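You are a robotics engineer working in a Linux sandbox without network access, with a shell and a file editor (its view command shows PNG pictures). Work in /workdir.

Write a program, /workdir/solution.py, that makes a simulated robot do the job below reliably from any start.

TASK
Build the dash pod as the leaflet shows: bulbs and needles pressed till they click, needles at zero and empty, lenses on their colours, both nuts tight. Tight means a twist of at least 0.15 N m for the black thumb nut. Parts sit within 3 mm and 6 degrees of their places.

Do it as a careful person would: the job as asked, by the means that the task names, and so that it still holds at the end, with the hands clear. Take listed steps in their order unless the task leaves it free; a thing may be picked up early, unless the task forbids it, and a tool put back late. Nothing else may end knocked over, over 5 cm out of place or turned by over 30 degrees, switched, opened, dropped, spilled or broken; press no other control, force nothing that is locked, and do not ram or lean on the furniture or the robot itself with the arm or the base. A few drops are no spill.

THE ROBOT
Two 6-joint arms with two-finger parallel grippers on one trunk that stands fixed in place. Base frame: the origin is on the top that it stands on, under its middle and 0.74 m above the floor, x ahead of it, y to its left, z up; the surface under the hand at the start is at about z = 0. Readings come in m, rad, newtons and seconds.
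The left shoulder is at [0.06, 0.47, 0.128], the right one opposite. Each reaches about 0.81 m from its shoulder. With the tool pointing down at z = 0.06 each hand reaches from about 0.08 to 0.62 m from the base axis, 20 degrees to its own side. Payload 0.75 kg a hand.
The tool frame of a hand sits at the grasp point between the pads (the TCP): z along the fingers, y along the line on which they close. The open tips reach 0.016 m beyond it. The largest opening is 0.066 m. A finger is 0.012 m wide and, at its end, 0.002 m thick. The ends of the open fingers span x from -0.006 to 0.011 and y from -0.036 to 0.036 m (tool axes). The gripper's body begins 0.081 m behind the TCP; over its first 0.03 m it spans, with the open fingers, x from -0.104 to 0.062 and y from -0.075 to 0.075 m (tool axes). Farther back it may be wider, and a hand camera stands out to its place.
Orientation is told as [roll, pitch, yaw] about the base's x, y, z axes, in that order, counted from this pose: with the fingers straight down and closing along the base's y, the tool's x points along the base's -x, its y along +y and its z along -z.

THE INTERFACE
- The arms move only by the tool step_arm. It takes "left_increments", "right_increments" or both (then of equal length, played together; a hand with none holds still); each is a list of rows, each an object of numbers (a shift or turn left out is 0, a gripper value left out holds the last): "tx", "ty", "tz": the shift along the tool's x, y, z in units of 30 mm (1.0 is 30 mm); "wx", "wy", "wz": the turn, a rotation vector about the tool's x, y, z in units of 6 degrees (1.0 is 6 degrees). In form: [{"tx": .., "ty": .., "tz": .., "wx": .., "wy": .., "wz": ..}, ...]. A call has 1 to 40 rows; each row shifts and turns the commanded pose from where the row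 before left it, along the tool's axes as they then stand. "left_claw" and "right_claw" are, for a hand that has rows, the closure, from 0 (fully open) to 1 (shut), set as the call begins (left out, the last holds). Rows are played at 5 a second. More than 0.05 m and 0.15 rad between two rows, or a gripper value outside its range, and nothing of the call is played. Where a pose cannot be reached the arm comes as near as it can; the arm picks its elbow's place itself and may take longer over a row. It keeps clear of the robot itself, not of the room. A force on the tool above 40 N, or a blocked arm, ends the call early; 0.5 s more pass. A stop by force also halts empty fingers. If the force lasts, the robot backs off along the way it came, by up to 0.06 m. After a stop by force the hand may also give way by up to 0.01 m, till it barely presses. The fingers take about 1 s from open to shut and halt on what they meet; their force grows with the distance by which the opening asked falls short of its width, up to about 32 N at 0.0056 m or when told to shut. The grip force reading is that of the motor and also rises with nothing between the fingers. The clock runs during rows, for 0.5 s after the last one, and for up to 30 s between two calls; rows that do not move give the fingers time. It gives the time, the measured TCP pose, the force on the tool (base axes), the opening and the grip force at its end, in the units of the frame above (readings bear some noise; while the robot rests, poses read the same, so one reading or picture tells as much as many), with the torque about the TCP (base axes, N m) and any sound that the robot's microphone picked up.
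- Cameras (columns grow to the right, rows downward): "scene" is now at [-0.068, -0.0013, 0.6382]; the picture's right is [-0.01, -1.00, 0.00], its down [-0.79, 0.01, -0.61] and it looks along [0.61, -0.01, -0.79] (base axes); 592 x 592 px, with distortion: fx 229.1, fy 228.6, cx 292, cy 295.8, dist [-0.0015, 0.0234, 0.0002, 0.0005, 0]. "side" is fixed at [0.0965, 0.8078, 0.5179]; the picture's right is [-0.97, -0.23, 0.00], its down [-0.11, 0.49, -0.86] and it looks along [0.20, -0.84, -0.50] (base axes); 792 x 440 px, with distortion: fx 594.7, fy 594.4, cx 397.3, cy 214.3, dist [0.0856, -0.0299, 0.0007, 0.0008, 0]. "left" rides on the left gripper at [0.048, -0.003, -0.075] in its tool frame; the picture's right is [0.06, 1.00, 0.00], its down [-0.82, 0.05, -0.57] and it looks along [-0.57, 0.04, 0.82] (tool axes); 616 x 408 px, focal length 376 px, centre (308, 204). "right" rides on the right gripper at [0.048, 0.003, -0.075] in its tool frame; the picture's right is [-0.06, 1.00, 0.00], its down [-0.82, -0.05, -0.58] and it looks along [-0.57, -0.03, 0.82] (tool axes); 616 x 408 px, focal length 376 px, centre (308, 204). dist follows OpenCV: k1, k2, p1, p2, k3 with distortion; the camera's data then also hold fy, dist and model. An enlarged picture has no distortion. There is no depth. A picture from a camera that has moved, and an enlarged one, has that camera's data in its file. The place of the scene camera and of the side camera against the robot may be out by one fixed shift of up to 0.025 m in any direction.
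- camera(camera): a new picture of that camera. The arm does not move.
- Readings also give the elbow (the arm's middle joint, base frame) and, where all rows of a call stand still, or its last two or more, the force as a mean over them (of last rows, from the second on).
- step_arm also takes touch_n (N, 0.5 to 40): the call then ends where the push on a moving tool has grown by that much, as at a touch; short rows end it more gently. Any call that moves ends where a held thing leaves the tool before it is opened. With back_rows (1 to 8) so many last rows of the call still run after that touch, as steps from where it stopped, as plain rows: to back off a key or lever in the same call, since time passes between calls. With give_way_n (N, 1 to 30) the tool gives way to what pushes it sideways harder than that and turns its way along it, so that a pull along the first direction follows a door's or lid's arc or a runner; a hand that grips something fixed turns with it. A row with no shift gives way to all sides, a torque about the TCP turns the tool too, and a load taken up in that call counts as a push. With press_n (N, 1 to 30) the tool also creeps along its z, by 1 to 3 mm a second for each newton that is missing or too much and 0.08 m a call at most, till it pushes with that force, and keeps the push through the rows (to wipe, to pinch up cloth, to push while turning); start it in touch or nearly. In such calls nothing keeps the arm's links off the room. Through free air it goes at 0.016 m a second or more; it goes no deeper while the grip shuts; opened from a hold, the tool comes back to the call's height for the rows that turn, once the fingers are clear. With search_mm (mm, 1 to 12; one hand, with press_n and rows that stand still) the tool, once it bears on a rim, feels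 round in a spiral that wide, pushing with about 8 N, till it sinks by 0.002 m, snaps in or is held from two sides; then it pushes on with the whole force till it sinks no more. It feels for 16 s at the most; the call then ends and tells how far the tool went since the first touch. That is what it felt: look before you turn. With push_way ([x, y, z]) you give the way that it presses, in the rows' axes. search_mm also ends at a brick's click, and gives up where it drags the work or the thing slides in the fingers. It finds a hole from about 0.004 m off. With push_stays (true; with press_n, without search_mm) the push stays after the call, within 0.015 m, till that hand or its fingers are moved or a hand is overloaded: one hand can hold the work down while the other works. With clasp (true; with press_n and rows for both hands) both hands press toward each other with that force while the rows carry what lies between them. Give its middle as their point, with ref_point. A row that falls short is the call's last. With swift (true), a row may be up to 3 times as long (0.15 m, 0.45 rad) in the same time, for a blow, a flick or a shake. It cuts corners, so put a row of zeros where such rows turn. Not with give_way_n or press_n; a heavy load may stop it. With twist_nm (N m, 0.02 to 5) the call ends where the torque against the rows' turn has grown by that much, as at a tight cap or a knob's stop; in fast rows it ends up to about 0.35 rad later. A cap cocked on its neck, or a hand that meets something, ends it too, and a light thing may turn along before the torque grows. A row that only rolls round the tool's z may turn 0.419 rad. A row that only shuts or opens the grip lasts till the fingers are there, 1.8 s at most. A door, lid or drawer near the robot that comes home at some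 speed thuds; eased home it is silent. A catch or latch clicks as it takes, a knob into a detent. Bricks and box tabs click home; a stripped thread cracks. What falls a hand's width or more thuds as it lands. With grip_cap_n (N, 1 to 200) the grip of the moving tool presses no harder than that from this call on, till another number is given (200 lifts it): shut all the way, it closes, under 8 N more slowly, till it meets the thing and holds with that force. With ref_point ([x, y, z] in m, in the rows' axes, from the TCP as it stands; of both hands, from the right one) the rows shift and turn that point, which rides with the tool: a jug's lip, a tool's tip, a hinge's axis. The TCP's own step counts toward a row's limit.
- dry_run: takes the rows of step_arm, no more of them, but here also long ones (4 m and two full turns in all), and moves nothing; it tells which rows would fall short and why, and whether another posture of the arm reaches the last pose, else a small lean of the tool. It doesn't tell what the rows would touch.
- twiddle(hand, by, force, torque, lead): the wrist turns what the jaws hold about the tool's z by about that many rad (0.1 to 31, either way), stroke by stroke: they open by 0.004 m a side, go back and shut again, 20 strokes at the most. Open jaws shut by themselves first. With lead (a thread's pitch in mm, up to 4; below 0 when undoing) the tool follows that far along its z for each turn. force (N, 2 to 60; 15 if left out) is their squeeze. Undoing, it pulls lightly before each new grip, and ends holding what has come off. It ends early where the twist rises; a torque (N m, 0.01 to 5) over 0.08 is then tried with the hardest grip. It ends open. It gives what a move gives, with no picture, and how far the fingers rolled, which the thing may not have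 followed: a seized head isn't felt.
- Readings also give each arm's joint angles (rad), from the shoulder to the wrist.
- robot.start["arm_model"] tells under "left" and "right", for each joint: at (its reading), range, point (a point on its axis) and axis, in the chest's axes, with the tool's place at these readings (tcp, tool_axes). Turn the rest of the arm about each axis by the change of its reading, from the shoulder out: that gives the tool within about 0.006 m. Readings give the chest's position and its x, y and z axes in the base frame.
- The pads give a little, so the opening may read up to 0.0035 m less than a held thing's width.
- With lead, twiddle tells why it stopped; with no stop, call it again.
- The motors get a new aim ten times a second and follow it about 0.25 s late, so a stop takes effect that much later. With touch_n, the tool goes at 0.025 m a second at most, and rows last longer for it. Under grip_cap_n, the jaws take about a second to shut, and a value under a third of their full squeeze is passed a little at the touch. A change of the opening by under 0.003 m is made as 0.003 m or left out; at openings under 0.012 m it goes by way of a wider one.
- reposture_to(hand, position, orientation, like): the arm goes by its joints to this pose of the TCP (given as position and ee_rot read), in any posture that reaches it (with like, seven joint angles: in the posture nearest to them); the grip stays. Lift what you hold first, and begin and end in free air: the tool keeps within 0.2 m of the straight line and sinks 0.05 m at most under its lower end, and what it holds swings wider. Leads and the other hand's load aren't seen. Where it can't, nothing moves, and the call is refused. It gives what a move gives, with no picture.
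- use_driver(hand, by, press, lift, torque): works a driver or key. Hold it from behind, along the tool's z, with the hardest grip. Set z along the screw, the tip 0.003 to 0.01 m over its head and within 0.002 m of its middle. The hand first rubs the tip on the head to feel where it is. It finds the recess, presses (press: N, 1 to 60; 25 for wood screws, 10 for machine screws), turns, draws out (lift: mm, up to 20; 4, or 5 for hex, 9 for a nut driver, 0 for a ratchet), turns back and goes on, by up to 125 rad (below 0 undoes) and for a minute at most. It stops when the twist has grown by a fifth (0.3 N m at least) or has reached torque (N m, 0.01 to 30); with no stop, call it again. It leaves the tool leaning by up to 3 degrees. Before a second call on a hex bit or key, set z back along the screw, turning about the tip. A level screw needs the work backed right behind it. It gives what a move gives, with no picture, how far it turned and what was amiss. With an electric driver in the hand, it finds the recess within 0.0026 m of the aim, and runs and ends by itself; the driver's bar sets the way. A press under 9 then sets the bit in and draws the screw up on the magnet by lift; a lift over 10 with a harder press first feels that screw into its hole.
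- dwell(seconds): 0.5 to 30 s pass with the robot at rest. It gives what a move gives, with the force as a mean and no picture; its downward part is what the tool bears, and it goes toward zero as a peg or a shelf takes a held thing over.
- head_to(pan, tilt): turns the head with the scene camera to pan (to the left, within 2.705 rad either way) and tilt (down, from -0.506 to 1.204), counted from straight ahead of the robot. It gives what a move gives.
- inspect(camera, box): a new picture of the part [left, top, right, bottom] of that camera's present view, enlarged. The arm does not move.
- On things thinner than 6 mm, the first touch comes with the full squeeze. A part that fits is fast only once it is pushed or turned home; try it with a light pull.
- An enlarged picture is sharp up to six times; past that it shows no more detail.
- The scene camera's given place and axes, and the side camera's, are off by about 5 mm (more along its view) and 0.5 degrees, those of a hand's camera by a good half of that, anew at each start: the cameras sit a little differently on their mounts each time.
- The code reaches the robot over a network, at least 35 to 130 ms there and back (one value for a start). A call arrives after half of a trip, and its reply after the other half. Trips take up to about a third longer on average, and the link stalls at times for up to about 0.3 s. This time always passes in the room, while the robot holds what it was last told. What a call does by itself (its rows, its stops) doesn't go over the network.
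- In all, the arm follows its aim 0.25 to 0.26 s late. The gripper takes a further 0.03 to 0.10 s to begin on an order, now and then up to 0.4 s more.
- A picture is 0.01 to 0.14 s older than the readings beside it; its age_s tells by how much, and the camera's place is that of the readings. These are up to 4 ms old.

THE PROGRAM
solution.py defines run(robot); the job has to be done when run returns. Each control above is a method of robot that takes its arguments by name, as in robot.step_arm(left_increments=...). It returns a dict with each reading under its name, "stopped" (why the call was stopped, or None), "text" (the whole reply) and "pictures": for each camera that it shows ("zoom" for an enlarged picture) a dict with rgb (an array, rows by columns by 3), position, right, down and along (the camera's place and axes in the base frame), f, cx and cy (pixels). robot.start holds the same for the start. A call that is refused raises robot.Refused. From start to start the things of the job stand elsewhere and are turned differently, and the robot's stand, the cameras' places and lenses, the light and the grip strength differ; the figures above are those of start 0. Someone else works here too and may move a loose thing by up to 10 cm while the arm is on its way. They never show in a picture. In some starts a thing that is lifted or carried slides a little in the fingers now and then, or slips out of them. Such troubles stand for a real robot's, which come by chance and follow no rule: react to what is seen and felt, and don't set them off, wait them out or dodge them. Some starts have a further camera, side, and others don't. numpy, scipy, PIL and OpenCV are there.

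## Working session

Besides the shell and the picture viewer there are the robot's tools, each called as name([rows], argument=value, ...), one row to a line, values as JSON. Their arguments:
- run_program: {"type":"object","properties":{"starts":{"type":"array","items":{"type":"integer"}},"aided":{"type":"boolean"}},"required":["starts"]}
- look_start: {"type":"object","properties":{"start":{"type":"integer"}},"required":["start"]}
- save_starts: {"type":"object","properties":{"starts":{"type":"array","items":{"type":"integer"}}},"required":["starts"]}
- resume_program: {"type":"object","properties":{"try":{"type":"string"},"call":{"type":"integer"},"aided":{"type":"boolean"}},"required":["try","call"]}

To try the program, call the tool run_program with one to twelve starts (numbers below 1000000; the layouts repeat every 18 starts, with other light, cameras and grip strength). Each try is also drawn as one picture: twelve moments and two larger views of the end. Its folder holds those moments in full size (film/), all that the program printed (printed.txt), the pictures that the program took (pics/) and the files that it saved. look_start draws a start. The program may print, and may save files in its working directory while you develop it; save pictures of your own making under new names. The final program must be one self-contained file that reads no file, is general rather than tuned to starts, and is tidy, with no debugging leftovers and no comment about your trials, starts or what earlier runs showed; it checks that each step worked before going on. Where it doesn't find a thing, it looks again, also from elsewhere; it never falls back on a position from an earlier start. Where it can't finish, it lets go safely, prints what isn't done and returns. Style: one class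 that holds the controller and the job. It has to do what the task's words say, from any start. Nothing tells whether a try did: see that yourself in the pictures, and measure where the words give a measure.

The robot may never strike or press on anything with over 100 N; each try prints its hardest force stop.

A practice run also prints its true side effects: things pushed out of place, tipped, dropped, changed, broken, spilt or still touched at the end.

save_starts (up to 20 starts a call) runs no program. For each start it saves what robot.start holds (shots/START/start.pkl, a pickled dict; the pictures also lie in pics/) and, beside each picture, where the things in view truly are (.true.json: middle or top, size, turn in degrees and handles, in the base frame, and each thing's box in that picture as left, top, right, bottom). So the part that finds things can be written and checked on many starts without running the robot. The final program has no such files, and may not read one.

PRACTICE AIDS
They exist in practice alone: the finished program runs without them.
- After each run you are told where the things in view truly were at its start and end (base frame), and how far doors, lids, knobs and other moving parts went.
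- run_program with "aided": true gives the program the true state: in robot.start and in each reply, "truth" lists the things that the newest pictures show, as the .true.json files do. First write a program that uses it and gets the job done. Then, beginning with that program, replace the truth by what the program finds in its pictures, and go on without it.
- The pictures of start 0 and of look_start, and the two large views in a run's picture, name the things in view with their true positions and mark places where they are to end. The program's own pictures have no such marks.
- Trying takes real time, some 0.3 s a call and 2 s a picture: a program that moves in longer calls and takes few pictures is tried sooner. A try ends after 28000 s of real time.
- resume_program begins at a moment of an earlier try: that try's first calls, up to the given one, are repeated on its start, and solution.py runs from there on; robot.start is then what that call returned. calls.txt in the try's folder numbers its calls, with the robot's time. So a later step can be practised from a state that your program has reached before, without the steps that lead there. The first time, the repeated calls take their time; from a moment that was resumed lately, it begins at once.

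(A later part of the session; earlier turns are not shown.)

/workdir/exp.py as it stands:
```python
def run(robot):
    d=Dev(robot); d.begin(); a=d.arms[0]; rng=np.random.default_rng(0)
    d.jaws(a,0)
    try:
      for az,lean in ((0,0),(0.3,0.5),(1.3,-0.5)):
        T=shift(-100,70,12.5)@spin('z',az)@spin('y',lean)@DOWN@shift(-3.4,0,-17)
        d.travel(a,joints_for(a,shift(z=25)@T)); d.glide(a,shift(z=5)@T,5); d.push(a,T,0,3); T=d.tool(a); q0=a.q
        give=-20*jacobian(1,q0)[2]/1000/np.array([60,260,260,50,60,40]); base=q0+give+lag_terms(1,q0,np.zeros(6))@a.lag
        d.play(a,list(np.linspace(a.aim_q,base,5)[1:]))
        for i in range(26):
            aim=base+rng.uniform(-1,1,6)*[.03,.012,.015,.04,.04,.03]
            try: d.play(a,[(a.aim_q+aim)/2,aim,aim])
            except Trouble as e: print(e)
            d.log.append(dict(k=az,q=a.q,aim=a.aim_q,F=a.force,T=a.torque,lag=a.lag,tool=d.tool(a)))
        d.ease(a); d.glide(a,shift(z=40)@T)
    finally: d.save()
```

```bash
cd /workdir && ls && cat mk.sh && wc -l src/*.py devx.py exp.py && cat src/10_geom.py src/11_arm.py src/20_bench.py
```

```text
cal.py
devbase.py
devx.py
exp.py
fingfit.py
ftfit.py
grid.py
ident.py
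kin.py
kinerr.py
kinerr2.py
kinerr3.py
lay.py
m1.py
mk.sh
mont.py
pf1.py
pf2.py
pfit.py
pics
plot.py
podfit.py
podfit2.py
podfit3.py
runs
shots
solution.py
src
start0
t.py
t2.py
tmp
vt.py
vv.py
cat src/*.py devx.py exp.py > solution.py
  117 src/10_geom.py
   61 src/11_arm.py
  100 src/20_bench.py
  142 src/30_view.py
   67 src/35_room.py
   39 src/36_grasp.py
  179 src/37_parts.py
  279 src/50_ctrl.py
   46 src/60_plan.py
   77 src/70_hand.py
   69 devx.py
   16 exp.py
 1192 total
"""Builds the dash pod: five bulbs, four lenses, two gauges, two needles, the cover and two nuts.

Lengths are in mm. Poses are 4 x 4 matrices in the bench frame, whose origin lies on the table
under the middle of the board. Both arms and all cameras are tied to that frame by fitting the
edges of the board and the pod to their pictures.
"""
from types import SimpleNamespace as Record

import cv2
import numpy as np
from scipy.spatial import ConvexHull
from scipy.spatial.transform import Rotation

cv2.setNumThreads(1)


# ---------------------------------------------------------------- geometry

def shift(x=0.0, y=0.0, z=0.0):
    x, y, z = np.broadcast_arrays(x, y, z)
    pose = np.tile(np.eye(4), x.shape + (1, 1))
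    pose[..., :3, 3] = np.stack([x, y, z], -1)
    return pose


def spin(axis, angle):
    """Turn about the axis 'x', 'y' or 'z' by an angle (or an array of angles) in radians."""
    i, j = {'x': (1, 2), 'y': (2, 0), 'z': (0, 1)}[axis]
    pose = np.tile(np.eye(4), np.shape(angle) + (1, 1))
    pose[..., i, i] = pose[..., j, j] = np.cos(angle)
    pose[..., j, i] = np.sin(angle)
    pose[..., i, j] = -np.sin(angle)
    return pose


def frame(rotation, position):
    pose = np.eye(4)
    pose[:3, :3], pose[:3, 3] = rotation, position
    return pose


def inverse(pose):
    return np.linalg.inv(pose)


def carry(pose, points):
    """Points (n x 3) given in the frame of a pose, or of many poses, in the outer frame."""
    return points @ np.swapaxes(pose[..., :3, :3], -1, -2) + pose[..., None, :3, 3]


def nudge(pose, step):
    """Shifts a pose by step[:3] and turns it about its own origin by step[3:], in outer axes."""
    return frame(Rotation.from_rotvec(step[3:]).as_matrix() @ pose[:3, :3], pose[:3, 3] + step[:3])


def gap(start, end):
    """The step that nudges one pose into another."""
    turn = end[..., :3, :3] @ np.swapaxes(start[..., :3, :3], -1, -2)
    return np.concatenate([end[..., :3, 3] - start[..., :3, 3], Rotation.from_matrix(turn).as_rotvec()], -1)


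def unit(vector):
    return vector / (np.linalg.norm(vector, axis=-1, keepdims=True) + 1e-12)


def wrap(angle):
    return (angle + np.pi) % (2 * np.pi) - np.pi


# ---------------------------------------------------------------- the arms

DOWN = np.diag([-1.0, 1.0, -1.0, 1.0])
UPPER_ARM, ELBOW_BEND = np.hypot(59.55, 300.0), np.arctan2(59.55, 300.0)
FOREARM, HAND = 300.0, 199.7
JOINT_LOW = np.array([-3.05, -1.81, 0.45, -3.0, 0.25, -3.0])
JOINT_HIGH = np.array([3.05, 1.22, 3.05, 3.0, 2.15, 3.0])
PARK = np.array([-0.55, -0.7, 2.25, 0.0, 1.45, 0.0])


def links(side, q):
    """Frames of the six joints and the tool in the base frame; side is 1 (left) or -1 (right)."""
    q = np.moveaxis(q, -1, 0)
    waist = shift(60.0, 470.0 * side, 128.0) @ spin('z', -side * q[0])
    shoulder = waist @ spin('y', q[1])
    elbow = shoulder @ shift(59.55, 0.0, 300.0) @ spin('y', q[2])
    forearm = elbow @ shift(z=FOREARM) @ spin('z', -side * q[3])
    wrist = forearm @ spin('y', q[4])
    roll = wrist @ spin('z', -side * q[5])
    return waist, shoulder, elbow, forearm, wrist, roll, roll @ shift(z=HAND)


def forward(side, q):
    return links(side, q)[-1]


def backward(side, tool):
    """Joint angles for tool poses; NaN where out of reach."""
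    x, y, z = np.moveaxis(tool[..., :3, 3] - HAND * tool[..., :3, 2] - (60.0, 470.0 * side, 128.0), -1, 0)
    heading, reach = np.arctan2(y, x), np.hypot(x, y)
    cosine = (reach ** 2 + z ** 2 - UPPER_ARM ** 2 - FOREARM ** 2) / (2 * UPPER_ARM * FOREARM)
    elbow = np.arccos(np.where(np.abs(cosine) < 1, cosine, np.nan))
    lift = np.arctan2(reach, z) - np.arctan2(FOREARM * np.sin(elbow), UPPER_ARM + FOREARM * cosine)
    rest = np.swapaxes(spin('z', heading) @ spin('y', lift + elbow), -1, -2) @ tool
    return np.stack([-side * heading, lift - ELBOW_BEND, elbow + ELBOW_BEND,
                     -side * np.arctan2(rest[..., 1, 2], rest[..., 0, 2]),
                     np.arccos(np.clip(rest[..., 2, 2], -1, 1)),
                     -side * np.arctan2(rest[..., 2, 1], -rest[..., 2, 0])], -1)


def jacobian(side, q):
    """Tool step (mm, rad) for each radian of each joint."""
    *joints, tool = links(side, q)
    axes = [joint[..., :3, 1] if i in (1, 2, 4) else -side * joint[..., :3, 2] for i, joint in enumerate(joints)]
    return np.stack([np.concatenate([np.cross(axis, tool[..., :3, 3] - joint[..., :3, 3]), axis], -1)
                     for axis, joint in zip(axes, joints)], -1)


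def gravity_torques(side, q):
    """Torque (N m) that the arm's weight puts on each joint."""
    *joints, tool = links(side, q)
    elbow, wrist = joints[2][..., :3, 3], joints[4][..., :3, 3]
    weights = [(8.0, elbow), (4.4, wrist), (7.4, tool[..., :3, 3] - 90 * tool[..., :3, 2])]
    torques = []
    for i, joint in enumerate(joints):
        axis = joint[..., :3, 1] if i in (1, 2, 4) else -side * joint[..., :3, 2]
        lever = sum(weight * (place - joint[..., :3, 3]) for weight, place in weights[min(max(i - 1, 0), 2):])
        torques.append((axis[..., 1] * lever[..., 0] - axis[..., 0] * lever[..., 1]) / 1000)
    return np.stack(torques, -1)


# The errors of an arm: where the bench lies (6), joint offsets (6), sag of the joints (6), the
# pose of the hand on the wrist (6), and what is left over in the present posture (6).
ERROR_SPREAD = np.r_[25, 25, 2, 0.002, 0.002, 0.03, [0.04] * 6, 0, 0.002, 0.004, 0.005, 0.005, 0,
                     [1.0] * 3, [0.005] * 3, [0.2] * 3, [0.0008] * 3]


def true_pose(arm, q, errors=None):
    """Where the tool really is, in the bench frame, when the joints read q."""
    errors = arm.errors if errors is None else errors
    bent = q + errors[6:12] + errors[12:18] * gravity_torques(arm.side, q)
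    return nudge(np.eye(4), errors[:6]) @ arm.base @ forward(arm.side, bent) @ hand_error(errors)


def hand_error(errors):
    return nudge(np.eye(4), errors[18:24] + errors[24:])


def joints_for(arm, tool):
    """What the joints have to read for the tool to be at these poses of the bench frame."""
    base = nudge(np.eye(4), arm.errors[:6]) @ arm.base
    q = backward(arm.side, inverse(base) @ tool @ inverse(hand_error(arm.errors))) - arm.errors[6:12]
    return q - arm.errors[12:18] * gravity_torques(arm.side, q)


def in_range(q, margin=0.0):
    """Whether postures keep clear of the joints' ends and of the straight wrist."""
    return np.all((q > JOINT_LOW + margin) & (q < JOINT_HIGH - margin), -1)


# A joint stays behind its aim by a sag and by friction, both of which grow with its load.
STIFFNESS = np.array([43.0, 265.0, 227.0, 10.4, 37.0, 10.4])
LAG_GUESS = np.r_[[0.0] * 6, [-0.4] * 6, 0.0018, 0.005, 0.004, 0.0025, 0.0028, 0.0018, [0.3] * 6]
LAG_SPREAD = np.r_[0.0005, 0.003, 0.003, 0.001, 0.001, 0.001, [0.35] * 6,
                   0.0007, 0.003, 0.002, 0.001, 0.001, 0.001, [0.2] * 6]


def lag_terms(side, q, way):
    """The matrix that turns an arm's lag figures into each joint's lag when it moves that way."""
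    load = gravity_torques(side, q) / STIFFNESS
    return np.hstack([np.eye(6), np.diag(load), np.diag(way), np.diag(way * np.abs(load))])


def kalman(mean, spread, terms, surprise, noise):
    gain = np.linalg.solve(terms @ spread @ terms.T + noise, terms @ spread).T
    spread = spread - gain @ terms @ spread
    return mean + gain @ surprise, (spread + spread.T) / 2


# ---------------------------------------------------------------- the bench

BOARD_TOP, POD_FLOOR, SOCKET_TOP, WALL_TOP, STUD_TOP = 12.0, 26.0, 34.0, 38.0, 74.0
SOCKETS = [(-27.0, 51.0), (-27.0, 17.0), (-27.0, -17.0), (-27.0, -51.0), (6.0, -17.0)]
STUDS = [(26.0, 96.0), (26.0, -96.0)]
RINGS = [(32.0, -50.0, 20.2, -np.pi / 2), (26.0, 26.0, 30.2, np.pi / 2)]
RACK_HOLES = [(-100.0, 145.0 + 40 * i) for i in range(5)]
MAP_CORNER, MAP_SHAPE = np.array([-400.0, -650.0]), (800, 1300)


def ring(x, y, radius, count=24, start=0.0, end=2 * np.pi):
    angle = np.linspace(start, end, count + 1)
    return np.c_[x + radius * np.cos(angle), y + radius * np.sin(angle)]


def box(x0, x1, y0, y1):
    return np.array([(x0, y0), (x1, y0), (x1, y1), (x0, y1), (x0, y0)], float)


def pod_outline(inset=0.0):
    """The rounded trapezium of the pod's wall."""
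    corners = [(-25.7, -57.8, -180, -100.7), (47.8, -71.7, -100.7, 0), (47.8, 71.7, 0, 100.7), (-25.7, 57.8, 100.7, 180)]
    line = np.vstack([ring(x, y, 18.3 - inset, 6, *np.radians([start, end])) for x, y, start, end in corners])
    return np.vstack([line, line[:1]])


def edge_points(line, z, contrast, spacing):
    """Rows of place, tangent and contrast (1: lighter on the left, -1: darker, 0: either) along a line."""
    line = np.c_[line, np.full(len(line), z)] if line.shape[1] == 2 else line
    rows = []
    for a, b in zip(line, line[1:]):
        count = max(1, int(np.linalg.norm(b - a) / spacing))
        rows += [np.r_[a + (b - a) * (i + 0.5) / count, unit(b - a), contrast] for i in range(count)]
    return np.array(rows)


def circle_points(x, y, z, radius, contrast, count, start=0.0, end=2 * np.pi):
    angle = start + (end - start) * (np.arange(count) + 0.5) / count
    cos, sin, one = np.cos(angle), np.sin(angle), np.ones(count)
    return np.c_[x + radius * cos, y + radius * sin, z * one, -sin, cos, 0 * one, contrast * one]


def bench_edges():
    edges = [edge_points(box(-139.3, 139.3, -349.3, 349.3), BOARD_TOP, 1, 10),
             edge_points(box(-58.6, 77.7, -112.5, 112.5), 19.8, 0, 7),
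             edge_points(box(-112.45, -87.5, 132.5, 317.4), 19.8, 1, 8),
             edge_points(box(-131.1, -112.9, -60.25, 60.25), 12.2, 1, 6),
             edge_points(pod_outline(), WALL_TOP, 1, 5), edge_points(pod_outline(3.5), WALL_TOP, -1, 5)]
    for x, y in SOCKETS:
        edges += [circle_points(x, y, 33.25, 7.5, 0, 16), circle_points(x, y, 32.75, 4.37, -1, 12)]
    edges += [circle_points(x, y, 26.25, 12.37, 0, 24) for x, y in SOCKETS[:4]]
    for x, y, radius, notch in RINGS:
        edges += [circle_points(x, y, 33.0, radius + wall, contrast, int(1.4 * radius), notch + 0.25, notch + 6.03)
                  for wall, contrast in ((0.0, -1), (3.33, 1))]
    edges += [circle_points(x, y, 38.1, 9.56, 1, 16) for x, y in STUDS]
    edges += [circle_points(x, y, 20.3, 4.2, 1, 10) for x in (-47.95, 68.1) for y in (-103.0, 103.0)]
    edges += [circle_points(x, y, 19.8, 4.4, -1, 10) for x, y in RACK_HOLES]
    return np.vstack(edges)


def paint(heights, outline, top):
    """Sets a height map (one cell to the mm) to a height within an outline."""
    cv2.fillPoly(heights, [np.round((outline - MAP_CORNER)[:, ::-1] * 16).astype(np.int32)], float(top), shift=4)


def height_at(heights, points):
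    cell = np.clip(np.rint(points[..., :2] - MAP_CORNER).astype(np.int32), 0, np.array(MAP_SHAPE) - 1)
    return heights[cell[..., 0], cell[..., 1]]


def bench_heights():
    heights = np.zeros(MAP_SHAPE, np.float32)
    shapes = [(box(-139, 139, -349, 349), BOARD_TOP), (box(-112, -88, 133, 317), 19.8), (box(-70, 88, -30, 30), 19.8),
              (box(-16, 35, -123, 123), 19.8), (box(-58, 77, -112, 112), 19.8),
              (pod_outline(0.4), WALL_TOP), (pod_outline(3.6), POD_FLOOR)]
    for x, y, radius, _ in RINGS:
        shapes += [(ring(x, y, radius + 2.9, 48), 33.0), (ring(x, y, radius, 48), POD_FLOOR)]
    for x, y in SOCKETS:
        shapes += [(ring(x, y, 7.0), 33.25), (ring(x, y, 4.6), POD_FLOOR)]
    for x, y in STUDS:
        shapes += [(ring(x, y, 9.0), WALL_TOP), (ring(x, y, 4.0), STUD_TOP)]
    for outline, top in shapes:
        paint(heights, outline, top)
    return heights


def surroundings(base):
    """The height map of the bench with the leaflet behind it and the robot's mast and feet."""
    heights = BENCH_HEIGHTS.copy()
    for x in range(152, 320, 4):
        paint(heights, box(x, 399, -330, 330), min(1.9 * (x - 148), 300))
    for x, y, radius, top in ((0, 0, 52, 25), (0, 0, 34, 700), (60, 470, 108, 22), (60, 470, 70, 200),
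                              (60, -470, 108, 22), (60, -470, 70, 200)):
        paint(heights, ring(*carry(base, np.array([[x, y, 0.0]]))[0, :2], radius), top)
    return heights


BENCH_EDGES, BENCH_HEIGHTS = bench_edges(), bench_heights()
```

```bash
cd /workdir && cat src/30_view.py src/35_room.py src/36_grasp.py src/37_parts.py
```

```text
# ---------------------------------------------------------------- pictures

# Corners of a finger in the tool frame, y counted from its pad outward.
FINGER = np.array([(8.4, -0.1, 15.9), (-1.7, -0.1, 15.9), (8.4, 1.55, 15.9), (-1.7, 1.55, 15.9),
                   (16.2, 4.0, -25), (-16.1, 4.0, -25), (16.2, 20.5, -25), (-16.1, 20.5, -25),
                   (28.0, 6.0, -45), (-25.0, 6.0, -45), (28.0, 26.0, -45), (-25.0, 26.0, -45),
                   (28.0, 6.0, -62), (-28.0, 6.0, -62), (28.0, 26.0, -62), (-28.0, 26.0, -62)])


def on_fingers(points, width):
    """Points given from a pad outward, on each of the two fingers."""
    return [(points + (0, width / 2, 0)) * (1, way, 1) for way in (1, -1)]


def finger_edges(width):
    """The edges by which the dark fingers stand out in the picture of their own hand's camera."""
    near, far, outer = FINGER[:3]
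    lines = np.array([(outer + 0.55 * (FINGER[6] - outer), outer + 0.03 * (FINGER[6] - outer)),
                      (near + 0.1 * (far - near), near + 0.9 * (far - near)),
                      (far + 0.03 * (FINGER[5] - far), far + 0.7 * (FINGER[5] - far))])
    return np.vstack([edge_points(line, None, contrast, 0.7)
                      for finger, contrast in zip(on_fingers(lines, width), (-1, 1)) for line in finger])


def given_pose(picture):
    axes = np.array([picture['right'], picture['down'], picture['along']]).T
    return frame(Rotation.from_matrix(axes).as_matrix(), np.array(picture['position']) * 1000)


def make_view(picture, pose):
    image = cv2.GaussianBlur(np.asarray(picture['rgb'], np.float32), (0, 0), 0.7)
    return Record(image=image, pose=pose, f=picture['f'], centre=np.array([picture['cx'], picture['cy']]) - 0.5,
                  covered=np.zeros(image.shape[:2], np.uint8))


def project(view, points):
    local = (points - view.pose[:3, 3]) @ view.pose[:3, :3]
    return view.centre + view.f * local[..., :2] / np.maximum(local[..., 2:], 1.0)


def cover_up(view, points, margin):
    """Marks the part of a view that is hidden by the solid with these corners."""
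    hull = cv2.convexHull(np.clip(project(view, points), -9000, 9000).astype(np.int32))
    cv2.fillConvexPoly(view.covered, hull, 1)
    cv2.polylines(view.covered, [hull], True, 1, max(1, int(2 * margin)))


def sample(image, pixels):
    flat = pixels.reshape(-1, 2).astype(np.float32)
    padded = np.vstack([flat, np.zeros((-len(flat) % 256, 2), np.float32)]).reshape(-1, 256, 2)
    values = cv2.remap(image, padded, None, cv2.INTER_LINEAR, borderMode=cv2.BORDER_REPLICATE)
    return values.reshape(-1, *image.shape[2:])[:len(flat)].reshape(pixels.shape[:-1] + image.shape[2:])


def in_picture(view, points):
    pixels, size = project(view, points), np.array(view.covered.shape[::-1])
    cell = np.clip(pixels, 0, size - 1).astype(np.int32)
    return np.all((pixels > 4) & (pixels < size - 5), -1) & (view.covered[cell[..., 1], cell[..., 0]] == 0)


def unhidden(view, points, heights):
    """Whether nothing on the height map stands between points and the camera."""
    rise = np.r_[np.arange(1.5, 20, 0.8), np.arange(20, 76, 2.0)]
    ray = view.pose[:3, 3] - points
    share = np.minimum(rise / np.maximum(ray[:, 2:], 1.0), 1.0)
    track = points[:, None] + ray[:, None] * share[..., None]
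    return np.all(height_at(heights, track) < track[..., 2], 1)


def find_edges(view, edges, reach):
    """For points of a model: the nearby edge in the picture, its normal, and how clear it is."""
    pixels = project(view, edges[:, :3])
    along = unit(project(view, edges[:, :3] + 0.1 * edges[:, 3:6]) - pixels)
    normal = np.c_[along[:, 1], -along[:, 0]]
    steps = np.arange(-reach - 1.5, reach + 1.6, 0.5)
    track = pixels[:, None] + normal[:, None] * steps[:, None]
    profile = sum(sample(view.image, track + k * along[:, None]) for k in (-1, 0, 1)) / 3
    slope = profile[:, 2:] - profile[:, :-2]
    strength = np.sqrt((slope ** 2).mean(2)) * (edges[:, 6:] * slope.sum(2) >= 0)
    before, here, after, steps = strength[:, :-2], strength[:, 1:-1], strength[:, 2:], steps[2:-2]
    score = ((here >= before) & (here > after)) * np.minimum(here, 12 + reach ** 2 / 8) * np.exp(-0.5 * (steps / (0.8 * reach)) ** 2)
    best = np.arange(len(edges)), score.argmax(1)
    peak = np.clip(0.5 * (before[best] - after[best]) / (before[best] - 2 * here[best] + after[best] - 1e-6), -1, 1)
    found = pixels + normal * (steps[best[1]] + 0.5 * peak)[:, None]
    return found, normal, np.clip((here[best] - 2.5) / 8, 0, 1) * (score[best] > 0)


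def pixel_terms(view, points, normal, pivot):
    """How far points go along their normals in the picture when they are nudged about a pivot."""
    local = (points - view.pose[:3, 3]) @ view.pose[:3, :3]
    slope = np.c_[normal, -(normal * local[:, :2]).sum(1) / local[:, 2]] * view.f / local[:, 2:] @ view.pose[:3, :3].T
    return np.c_[slope, np.cross(points - pivot, slope)]


def fit_camera(view, edges, heights, spread, reaches):
    """Moves a view's camera till known edges lie on the picture's.

    Returns the share of the edges that were met and the information that they give on its pose.
    """
    guess, prior = view.pose, np.linalg.inv(spread)
    for reach in reaches:
        shown = edges[in_picture(view, edges[:, :3])]
        shown = shown if heights is None else shown[unhidden(view, shown[:, :3], heights)]
        if len(shown) < 20:
            view.pose = guess
            return 0.0, None
        found, normal, clear = find_edges(view, shown, reach)
        for _ in range(3):
            miss = ((found - project(view, shown[:, :3])) * normal).sum(1)
            weight = clear / (1 + (miss / (0.25 * reach)) ** 2) ** 2
            terms = -pixel_terms(view, shown[:, :3], normal, view.pose[:3, 3])
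            information = terms.T @ (terms * weight[:, None])
            pull = terms.T @ (weight * miss) + prior @ gap(view.pose, guess)
            view.pose = nudge(view.pose, np.linalg.solve(information + prior, pull))
    return float((clear * (np.abs(miss) < 0.4 * reach)).mean()), information


def search_bench(view, reach, turn):
    """The shift and turn of the bench, from where a view expects it, that fits the picture best."""
    cell, span = 2.0, int(reach / 2.0)
    edges = BENCH_EDGES[(BENCH_EDGES[:, 6] != 0) & (np.abs(BENCH_EDGES[:, 1]) < 140)]
    x, y = np.meshgrid(*[np.arange(-span - 110, span + 111) * cell] * 2, indexing='ij')
    plane = np.stack([x, y, np.full(x.shape, WALL_TOP)], -1)
    blurred = cv2.GaussianBlur(view.image.mean(2), (0, 0), 0.4 * cell * view.f / np.linalg.norm(view.pose[:3, 3]))
    slopes = np.array(np.gradient(sample(blurred, project(view, plane))))
    slopes = (slopes / (np.linalg.norm(slopes, axis=0) + 5) * in_picture(view, plane)).astype(np.float32)
    windows = np.lib.stride_tricks.sliding_window_view(slopes, (2 * span + 1,) * 2, axis=(1, 2))
    eye, best = view.pose[:3, 3], (-np.inf, None)
    for angle in np.arange(-turn, turn + 1e-6, 0.025):
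        for scale in (0.94, 0.97, 1.0, 1.03, 1.06):
            points = carry(spin('z', angle), edges[:, :3])
            points = eye + (points - eye) * (eye[2] - WALL_TOP) / (eye[2] - points[:, 2:])
            cells = np.clip(np.rint(points[:, :2] * scale / cell).astype(int) + 110, 0, 220)
            normals = (carry(spin('z', angle + np.pi / 2), edges[:, 3:6]) * edges[:, 6:]).astype(np.float32)
            score = sum(normal[0] * windows[0, i, j] + normal[1] * windows[1, i, j]
                        for normal, (i, j) in zip(normals, cells))
            if score.max() > best[0]:
                place = np.r_[(np.array(np.unravel_index(score.argmax(), score.shape)) - span) * cell, WALL_TOP]
                best = score.max(), shift(*eye + (place - eye) / scale) @ shift(z=-WALL_TOP) @ spin('z', angle)
    return best[1]


# ---------------------------------------------------------------- room for the hand

MARGINS = (1, 2, 3, 5, 8, 12)


def box_skin(low, high, spacing):
    """Points over the surface of a box."""
    axes = [np.linspace(a, b, int(np.ceil((b - a) / spacing)) + 1) for a, b in zip(low, high)]
    grid = np.stack(np.meshgrid(*axes), -1).reshape(-1, 3)
    return grid[np.any((grid == low) | (grid == high), 1)]


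def finger_skin(levels, spacing):
    """Points round a finger at these distances along it."""
    corners, rings = FINGER.reshape(-1, 4, 3)[::-1], []
    for z in levels:
        x1, y0, x0, y1 = [np.interp(z, corners[:, 0, 2], corners[:, i, j]) for i, j in ((0, 0), (0, 1), (3, 0), (3, 1))]
        skin = box_skin((x0, y0, z), (x1, y1, z), spacing)
        rings.append(skin[np.any((skin[:, :2] == (x0, y0)) | (skin[:, :2] == (x1, y1)), 1)])
    return np.vstack(rings)


FINGER_END = finger_skin([15.9, 13, 10, 6, 2, -3, -8, -14, -20, -27], 5.0)
FINGER_ROOT = finger_skin([-36, -46, -62, -80], 18.0)
HAND_BODY = np.vstack([box_skin((-34, -75, -112), (34, 75, -81), 20), box_skin((34, -14, -95), (62, 14, -70), 28),
                       box_skin((-104, -26, -140), (-34, 26, -92), 20), box_skin((-34, -30, -235), (34, 30, -112), 34)])


def widen(heights):
    """The height map with everything on it grown sideways by each of the margins."""
    kernels = [np.ones((3, 3), np.uint8), cv2.getStructuringElement(cv2.MORPH_CROSS, (3, 3))]
    grown = {}
    for margin in range(1, MARGINS[-1] + 1):
        heights = cv2.dilate(heights, kernels[margin % 2])
        if margin in MARGINS:
            grown[margin] = heights
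    return grown


def headroom(heights, tools, points):
    """How high the lowest of these points of a tool stays over a height map."""
    points = carry(tools.astype(np.float32), points.astype(np.float32))
    return (points[..., 2] - height_at(heights, points)).min(-1)


def bulk(width):
    return np.vstack([HAND_BODY, *on_fingers(FINGER_ROOT, width)])


def room(grown, tools, width):
    """The margin (mm) that a hand keeps from all things at each of these poses; 0 where it has none."""
    margins = np.zeros(len(tools))
    fingers = np.vstack(on_fingers(FINGER_END, width))
    alive = np.flatnonzero(headroom(grown[1], tools, fingers) > 0.5)
    alive = alive[headroom(grown[8], tools[alive], bulk(width)) > 4]
    for margin in MARGINS[:-1]:
        alive = alive[headroom(grown[margin], tools[alive], fingers) > 0.5]
        margins[alive] = margin
    return margins


def aloft(grown, tools, width, load=np.zeros((0, 3))):
    """How high a hand and its load stay over everything near them."""
    points = np.vstack([bulk(width), *on_fingers(FINGER_END[::3], width), load])
    return headroom(grown[12], tools, points)


# ---------------------------------------------------------------- grasps

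TIP, PAD_MIDDLE, PLAY = 15.9, 3.4, 3.0
TURNS = np.radians(np.arange(0, 360, 15))
LEANS = np.radians([lean * way + end for end in (0, 180) for lean in (0, 10, 20, 30, 38, 45, 52)
                    for way in (1, -1) if lean or way == 1])


def opening(kind):
    """How wide the fingers stand before they take a part and after they let it go."""
    return min(66.0, max(kind.width + 2 * PLAY, 14.0))


def grasp_table(kind):
    """Tool poses in a part's frame, by turn about its axis and by variant, and how poorly each holds it."""
    low, high = kind.band
    heights = np.linspace(low + 2.5, high - 2.5, 3 if high - low < 15 else 4)
    lean, height, depth = (values.ravel() for values in np.meshgrid(LEANS, heights, (1.5, 4.5), indexing='ij'))
    across = np.where((lean == 0) & (kind.name == 'nut'), 0.0, PAD_MIDDLE)
    variants = shift(z=height) @ spin('y', lean) @ DOWN @ shift(-across, 0.0, depth - TIP)
    line = carry(inverse(variants), np.linspace((0, 0, low), (0, 0, high), int(2 * (high - low))))
    back = TIP - line[..., 2]
    touch = 0.5 * ((back > 0) & (back < 12) & (np.abs(line[..., 0] - PAD_MIDDLE) < 5 + 0.2 * back)).sum(1)
    costs = np.where(touch >= 4, 12 / np.maximum(touch, 1), np.inf) + 0.1 * (4.5 - depth)
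    grasps = shift(*kind.pivot) @ spin('z', TURNS)[:, None] @ variants
    costs = np.tile(costs, (len(TURNS), 1))
    if kind.name == 'cover':
        costs[np.abs(np.cos(TURNS)) > 0.01] = np.inf
        costs[:, np.cos(lean) < 0] = np.inf
    fingers = np.vstack([finger for width in (opening(kind), kind.width + 1) for finger in on_fingers(FINGER_END[::2], width)])
    for piece in kind.pieces:
        if piece.corners[:, 0].max() > kind.width / 2 + 1 and piece.corners[:, 2].max() < 31:
            for turn in range(len(TURNS)):
                alive = np.flatnonzero(np.isfinite(costs[turn]))
                gaps = outside(piece.planes, carry(grasps[turn, alive], fingers)).min(1, initial=9.0)
                costs[turn, alive] += np.where(gaps > 1.0, 1.5 / np.maximum(gaps, 1.0), np.inf)
    return grasps, costs


# ---------------------------------------------------------------- the parts

def turned(profile, x=0.0, y=0.0):
    """Corners of a round solid with this profile of radii and heights."""
    return np.vstack([np.c_[ring(x, y, radius, 40)[:-1], np.full(40, z)] for radius, z in profile])


def prism(outline, low, high):
    return np.vstack([np.c_[outline, np.full(len(outline), z)] for z in (low, high)])


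def outside(planes, points):
    """About how far points lie outside a convex solid."""
    return (points @ planes[:, :3].T + planes[:, 3]).max(-1)


def pierced(planes, points, rays):
    """How far along their rays points enter a convex solid, and how far along they leave it."""
    rate = rays @ planes[:, :3].T
    far = -(points @ planes[:, :3].T + planes[:, 3]) / np.where(np.abs(rate) < 1e-9, 1e-9, rate)
    return np.where(rate <= -1e-9, far, -np.inf).max(-1), np.where(rate > -1e-9, far, np.inf).min(-1)


def solid(corners, colour, spacing):
    """A convex piece: its planes, its edges with the normals on either side, and dots on its faces."""
    hull, edges = ConvexHull(corners), []
    normals = hull.equations[:, :3]
    for i, (triangle, neighbours) in enumerate(zip(hull.simplices, hull.neighbors)):
        for k, j in enumerate(neighbours):
            if i < j and normals[i] @ normals[j] < 0.9999:
                rows = edge_points(corners[np.delete(triangle, k)], None, 0, spacing)
                edges.append(np.c_[rows, np.tile(np.r_[normals[i], normals[j], normals[i] @ normals[j] < 0.8], (len(rows), 1))])
    triangles = corners[hull.simplices]
    areas = np.cumsum(np.linalg.norm(np.cross(*np.moveaxis(triangles[:, 1:] - triangles[:, :1], 1, 0)), axis=1) / 2)
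    faces = np.searchsorted(areas, np.arange(0, areas[-1], 2 * spacing ** 2))
    shares = np.random.default_rng(0).dirichlet(np.ones(3), len(faces))
    return Record(corners=corners, planes=np.unique(hull.equations.round(6), axis=0), edges=np.vstack(edges),
                  dots=np.c_[(triangles[faces] * shares[..., None]).sum(1), normals[faces]], colour=colour)


def printed(edges, up=1):
    """Edges that lie on a part's top face, or on its bottom face."""
    return np.c_[edges[:, :6], up * edges[:, 6], np.tile((0, 0, up, 0, 0, up, 1), (len(edges), 1))]


def make_kind(name, shapes, marks, spacing, **facts):
    """A kind of part, with its origin in the middle of its underside.

    width, band and pivot: how wide it is where it is pinched, between which heights, and round which axis.
    mouth: how far above its seat it first meets what it fits on.
    """
    pieces = [solid(corners, colour, spacing) for corners, colour in shapes]
    corners = np.vstack([piece.corners for piece in pieces])
    kind = Record(name=name, pieces=pieces, edges=np.vstack([piece.edges for piece in pieces] + marks),
                  skin=np.vstack([corners[::3]] + [piece.dots[::6, :3] for piece in pieces]),
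                  middle=(corners.min(0) + corners.max(0)) / 2, size=np.ptp(corners, axis=0).max(),
                  **{'pivot': (0.0, 0.0), 'round': False, 'clicks': False, **facts})
    kind.grasps, kind.grasp_costs = grasp_table(kind)
    return kind


def bulb_kind():
    shapes = [(turned([(3, 0), (4, 1), (4, 7)]), 'metal'), (turned([(5.85, 7), (5.85, 16)]), 'white'),
              (turned([(5.75, 16), (5.75, 19), (5.07, 21.8), (3.5, 23.5), (0.3, 24.4)]), 'yellow')]
    return make_kind('bulb', shapes, [], 1.2, width=11.7, band=(7, 18), mouth=7.0, round=True, clicks=True)


def lens_kind(colour):
    shapes = [(turned([(10.5, 0), (10.5, 28), (9, 30.5)]), colour)]
    marks = [printed(circle_points(0, 0, 0, 8.3, -1, 30), -1)]
    return make_kind(colour + ' lens', shapes, marks, 1.8, width=21.0, band=(2, 28), mouth=25.0, round=True)


def gauge_kind(name, radius, colour, ticks):
    shapes = [(turned([(radius - 0.15, 0), (radius - 0.15, 23.2)]), colour),
              (turned([(radius - 2.1, 23.2), (radius - 2.1, 23.7)]), 'white'),
              (turned([(2, 23.7), (2, 29), (1.5, 29.5)]), 'brass'),
              (prism(box(radius - 1, radius + 6, -3.8, 3.8), 0, 8.1), 'black')]
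    marks = [printed(circle_points(0, 0, 23.7, radius - 2.1, 1, 60))]
    for tick in np.radians(ticks):
        line = carry(spin('z', tick), np.c_[box(radius - 5.2, radius - 2.6, -0.4, 0.4), np.full(5, 23.7)])
        marks += [printed(edge_points(line[i:i + 2], None, -1, 0.8)) for i in (0, 2)]
    return make_kind(name, shapes, marks, radius / 10, width=2.0 * radius, band=(1, 23), mouth=12.0)


def needle_kind(name, length, colour):
    blade = np.array([(5, -2.06), (length, -0.75), (length, 0.75), (5, 2.06)])
    shapes = [(turned([(6.5, 0), (6.5, 9), (5.5, 10)]), colour), (prism(blade, 2, 4.6), colour)]
    return make_kind(name, shapes, [], 1.0, width=13.0, band=(0, 9), mouth=6.0, clicks=True)


def nut_kind():
    shapes = [(turned([(9.4, 0), (9.4, 3)]), 'black'), (turned([(11.4, 3), (11.9, 3.6), (11.9, 13.2), (11.2, 14)]), 'black')]
    marks = [printed(circle_points(0, 0, 0, 4.35, 0, 24), -1), printed(circle_points(0, 0, 13.4, 4.35, 0, 24))]
    return make_kind('nut', shapes, marks, 1.5, width=24.0, band=(3.5, 13), mouth=2.0, round=True)


def cover_kind():
    shapes = [(prism(pod_outline(0.3), 0, 30), 'black'), (prism(box(61.2, 65.8, -54.6, 54.6), 30, 43.7), 'black')]
    shapes += [(turned([(9.2, 0), (9.2, 27.3)], x, y), 'black') for x, y in STUDS]
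    marks = [printed(circle_points(x, y, 27.3, 4.7, 0, 16)) for x, y in STUDS]
    return make_kind('cover', shapes, marks, 4.0, width=4.6, band=(31, 43), mouth=36.0, pivot=(63.5, 0.0))


def parts_list():
    """The parts in the order of the leaflet, each with the pose in which it has to end."""
    bulb, nut = bulb_kind(), nut_kind()
    seats = [(bulb, shift(*SOCKETS[i], SOCKET_TOP - 7)) for i in (3, 4, 2, 1, 0)]
    seats += [(lens_kind(colour), shift(*place, POD_FLOOR))
              for colour, place in zip(('orange', 'red', 'blue', 'green'), SOCKETS[3::-1])]
    fuel, speed = (shift(x, y, POD_FLOOR) @ spin('z', notch) for x, y, _, notch in RINGS)
    seats += [(gauge_kind('fuel gauge', 20, 'white', (20, 160)), fuel),
              (gauge_kind('speedometer', 30, 'brass', range(-225, 46, 45)), speed),
              (needle_kind('short needle', 16, 'orange'), fuel @ shift(z=24.0) @ spin('z', np.radians(160))),
              (needle_kind('long needle', 26, 'red'), speed @ shift(z=24.0) @ spin('z', np.radians(45))),
              (cover_kind(), shift(z=WALL_TOP))]
    seats += [(nut, shift(x, y, STUD_TOP - 1.2)) for x, y in STUDS]
    return [Record(kind=kind, seat=seat, pose=None, grip=None, done=False, tries=0) for kind, seat in seats]


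def paint_part(heights, kind, pose):
    """Raises a height map to the top of a part."""
    for piece in kind.pieces:
        corners = carry(pose, piece.corners)
        low = np.clip(np.floor(corners[:, :2].min(0) - MAP_CORNER).astype(int), 0, MAP_SHAPE)
        high = np.clip(np.ceil(corners[:, :2].max(0) - MAP_CORNER).astype(int) + 1, 0, MAP_SHAPE)
        cells = np.mgrid[low[0]:high[0], low[1]:high[1]].reshape(2, -1)
        floor = carry(inverse(pose), np.c_[cells.T + MAP_CORNER, np.zeros(cells.shape[1])])
        enter, leave = pierced(piece.planes - (0, 0, 0, 0.2), floor, pose[None, 2, :3])
        heights[tuple(cells)] = np.maximum(heights[tuple(cells)], np.where(enter < leave, leave, 0))


def shown_edges(view, kind, pose, heights):
    """The edges of a part that a view shows, in the bench frame."""
    edges = kind.edges
    rays = unit(carry(inverse(pose), view.pose[None, :3, 3]) - edges[:, :3])
    first, second = (rays * edges[:, 7:10]).sum(1) > 0, (rays * edges[:, 10:13]).sum(1) > 0
    shown = np.flatnonzero((first != second) | (first & (edges[:, 13] > 0)))
    for piece in kind.pieces:
        enter, leave = pierced(piece.planes + (0, 0, 0, 0.12), edges[shown, :3], rays[shown])
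        shown = shown[np.maximum(enter, 0) >= leave]
    edges = np.c_[carry(pose, edges[shown, :3]), edges[shown, 3:6] @ pose[:3, :3].T, edges[shown, 6]]
    edges = edges[in_picture(view, edges[:, :3])]
    return edges[unhidden(view, edges[:, :3] + (0, 0, 1.0), heights)]


def fit_part(views, kind, pose, heights, spread, reaches):
    """Moves a part till its edges lie on those of some views; also gives the share that was met."""
    to_middle = shift(*kind.middle)
    guess = middle = pose @ to_middle
    prior, share = np.linalg.inv(spread), 0.0
    for reach in reaches:
        pose, sets = middle @ inverse(to_middle), []
        for view in views:
            edges = shown_edges(view, kind, pose, heights)
            pixels = max(1.5, reach * view.f / np.linalg.norm(middle[:3, 3] - view.pose[:3, 3]))
            if len(edges) >= 12:
                sets.append((view, carry(inverse(middle), edges[:, :3]), pixels, *find_edges(view, edges, pixels)))
        if not sets:
            return guess @ inverse(to_middle), 0.0
        for _ in range(3):
            information, pull, met = prior, prior @ gap(middle, guess), []
            for view, local, pixels, found, normal, clear in sets:
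                points = carry(middle, local)
                miss = ((found - project(view, points)) * normal).sum(1)
                weight = 0.5 * clear / (1 + (miss / (0.3 * pixels)) ** 2) ** 2
                terms = pixel_terms(view, points, normal, middle[:3, 3])
                information, pull = information + terms.T @ (terms * weight[:, None]), pull + terms.T @ (weight * miss)
                met.append(clear * (np.abs(miss) < 0.5 * pixels))
            middle, share = nudge(middle, np.linalg.solve(information, pull)), np.concatenate(met).mean()
    return middle @ inverse(to_middle), share


def spread_along(axes, shifts, turns):
    """The covariance of a pose that is uncertain by so much along and about the axes of another."""
    both = np.kron(np.eye(2), axes[:3, :3])
    return both @ np.diag(np.r_[shifts, turns] ** 2) @ both.T
```

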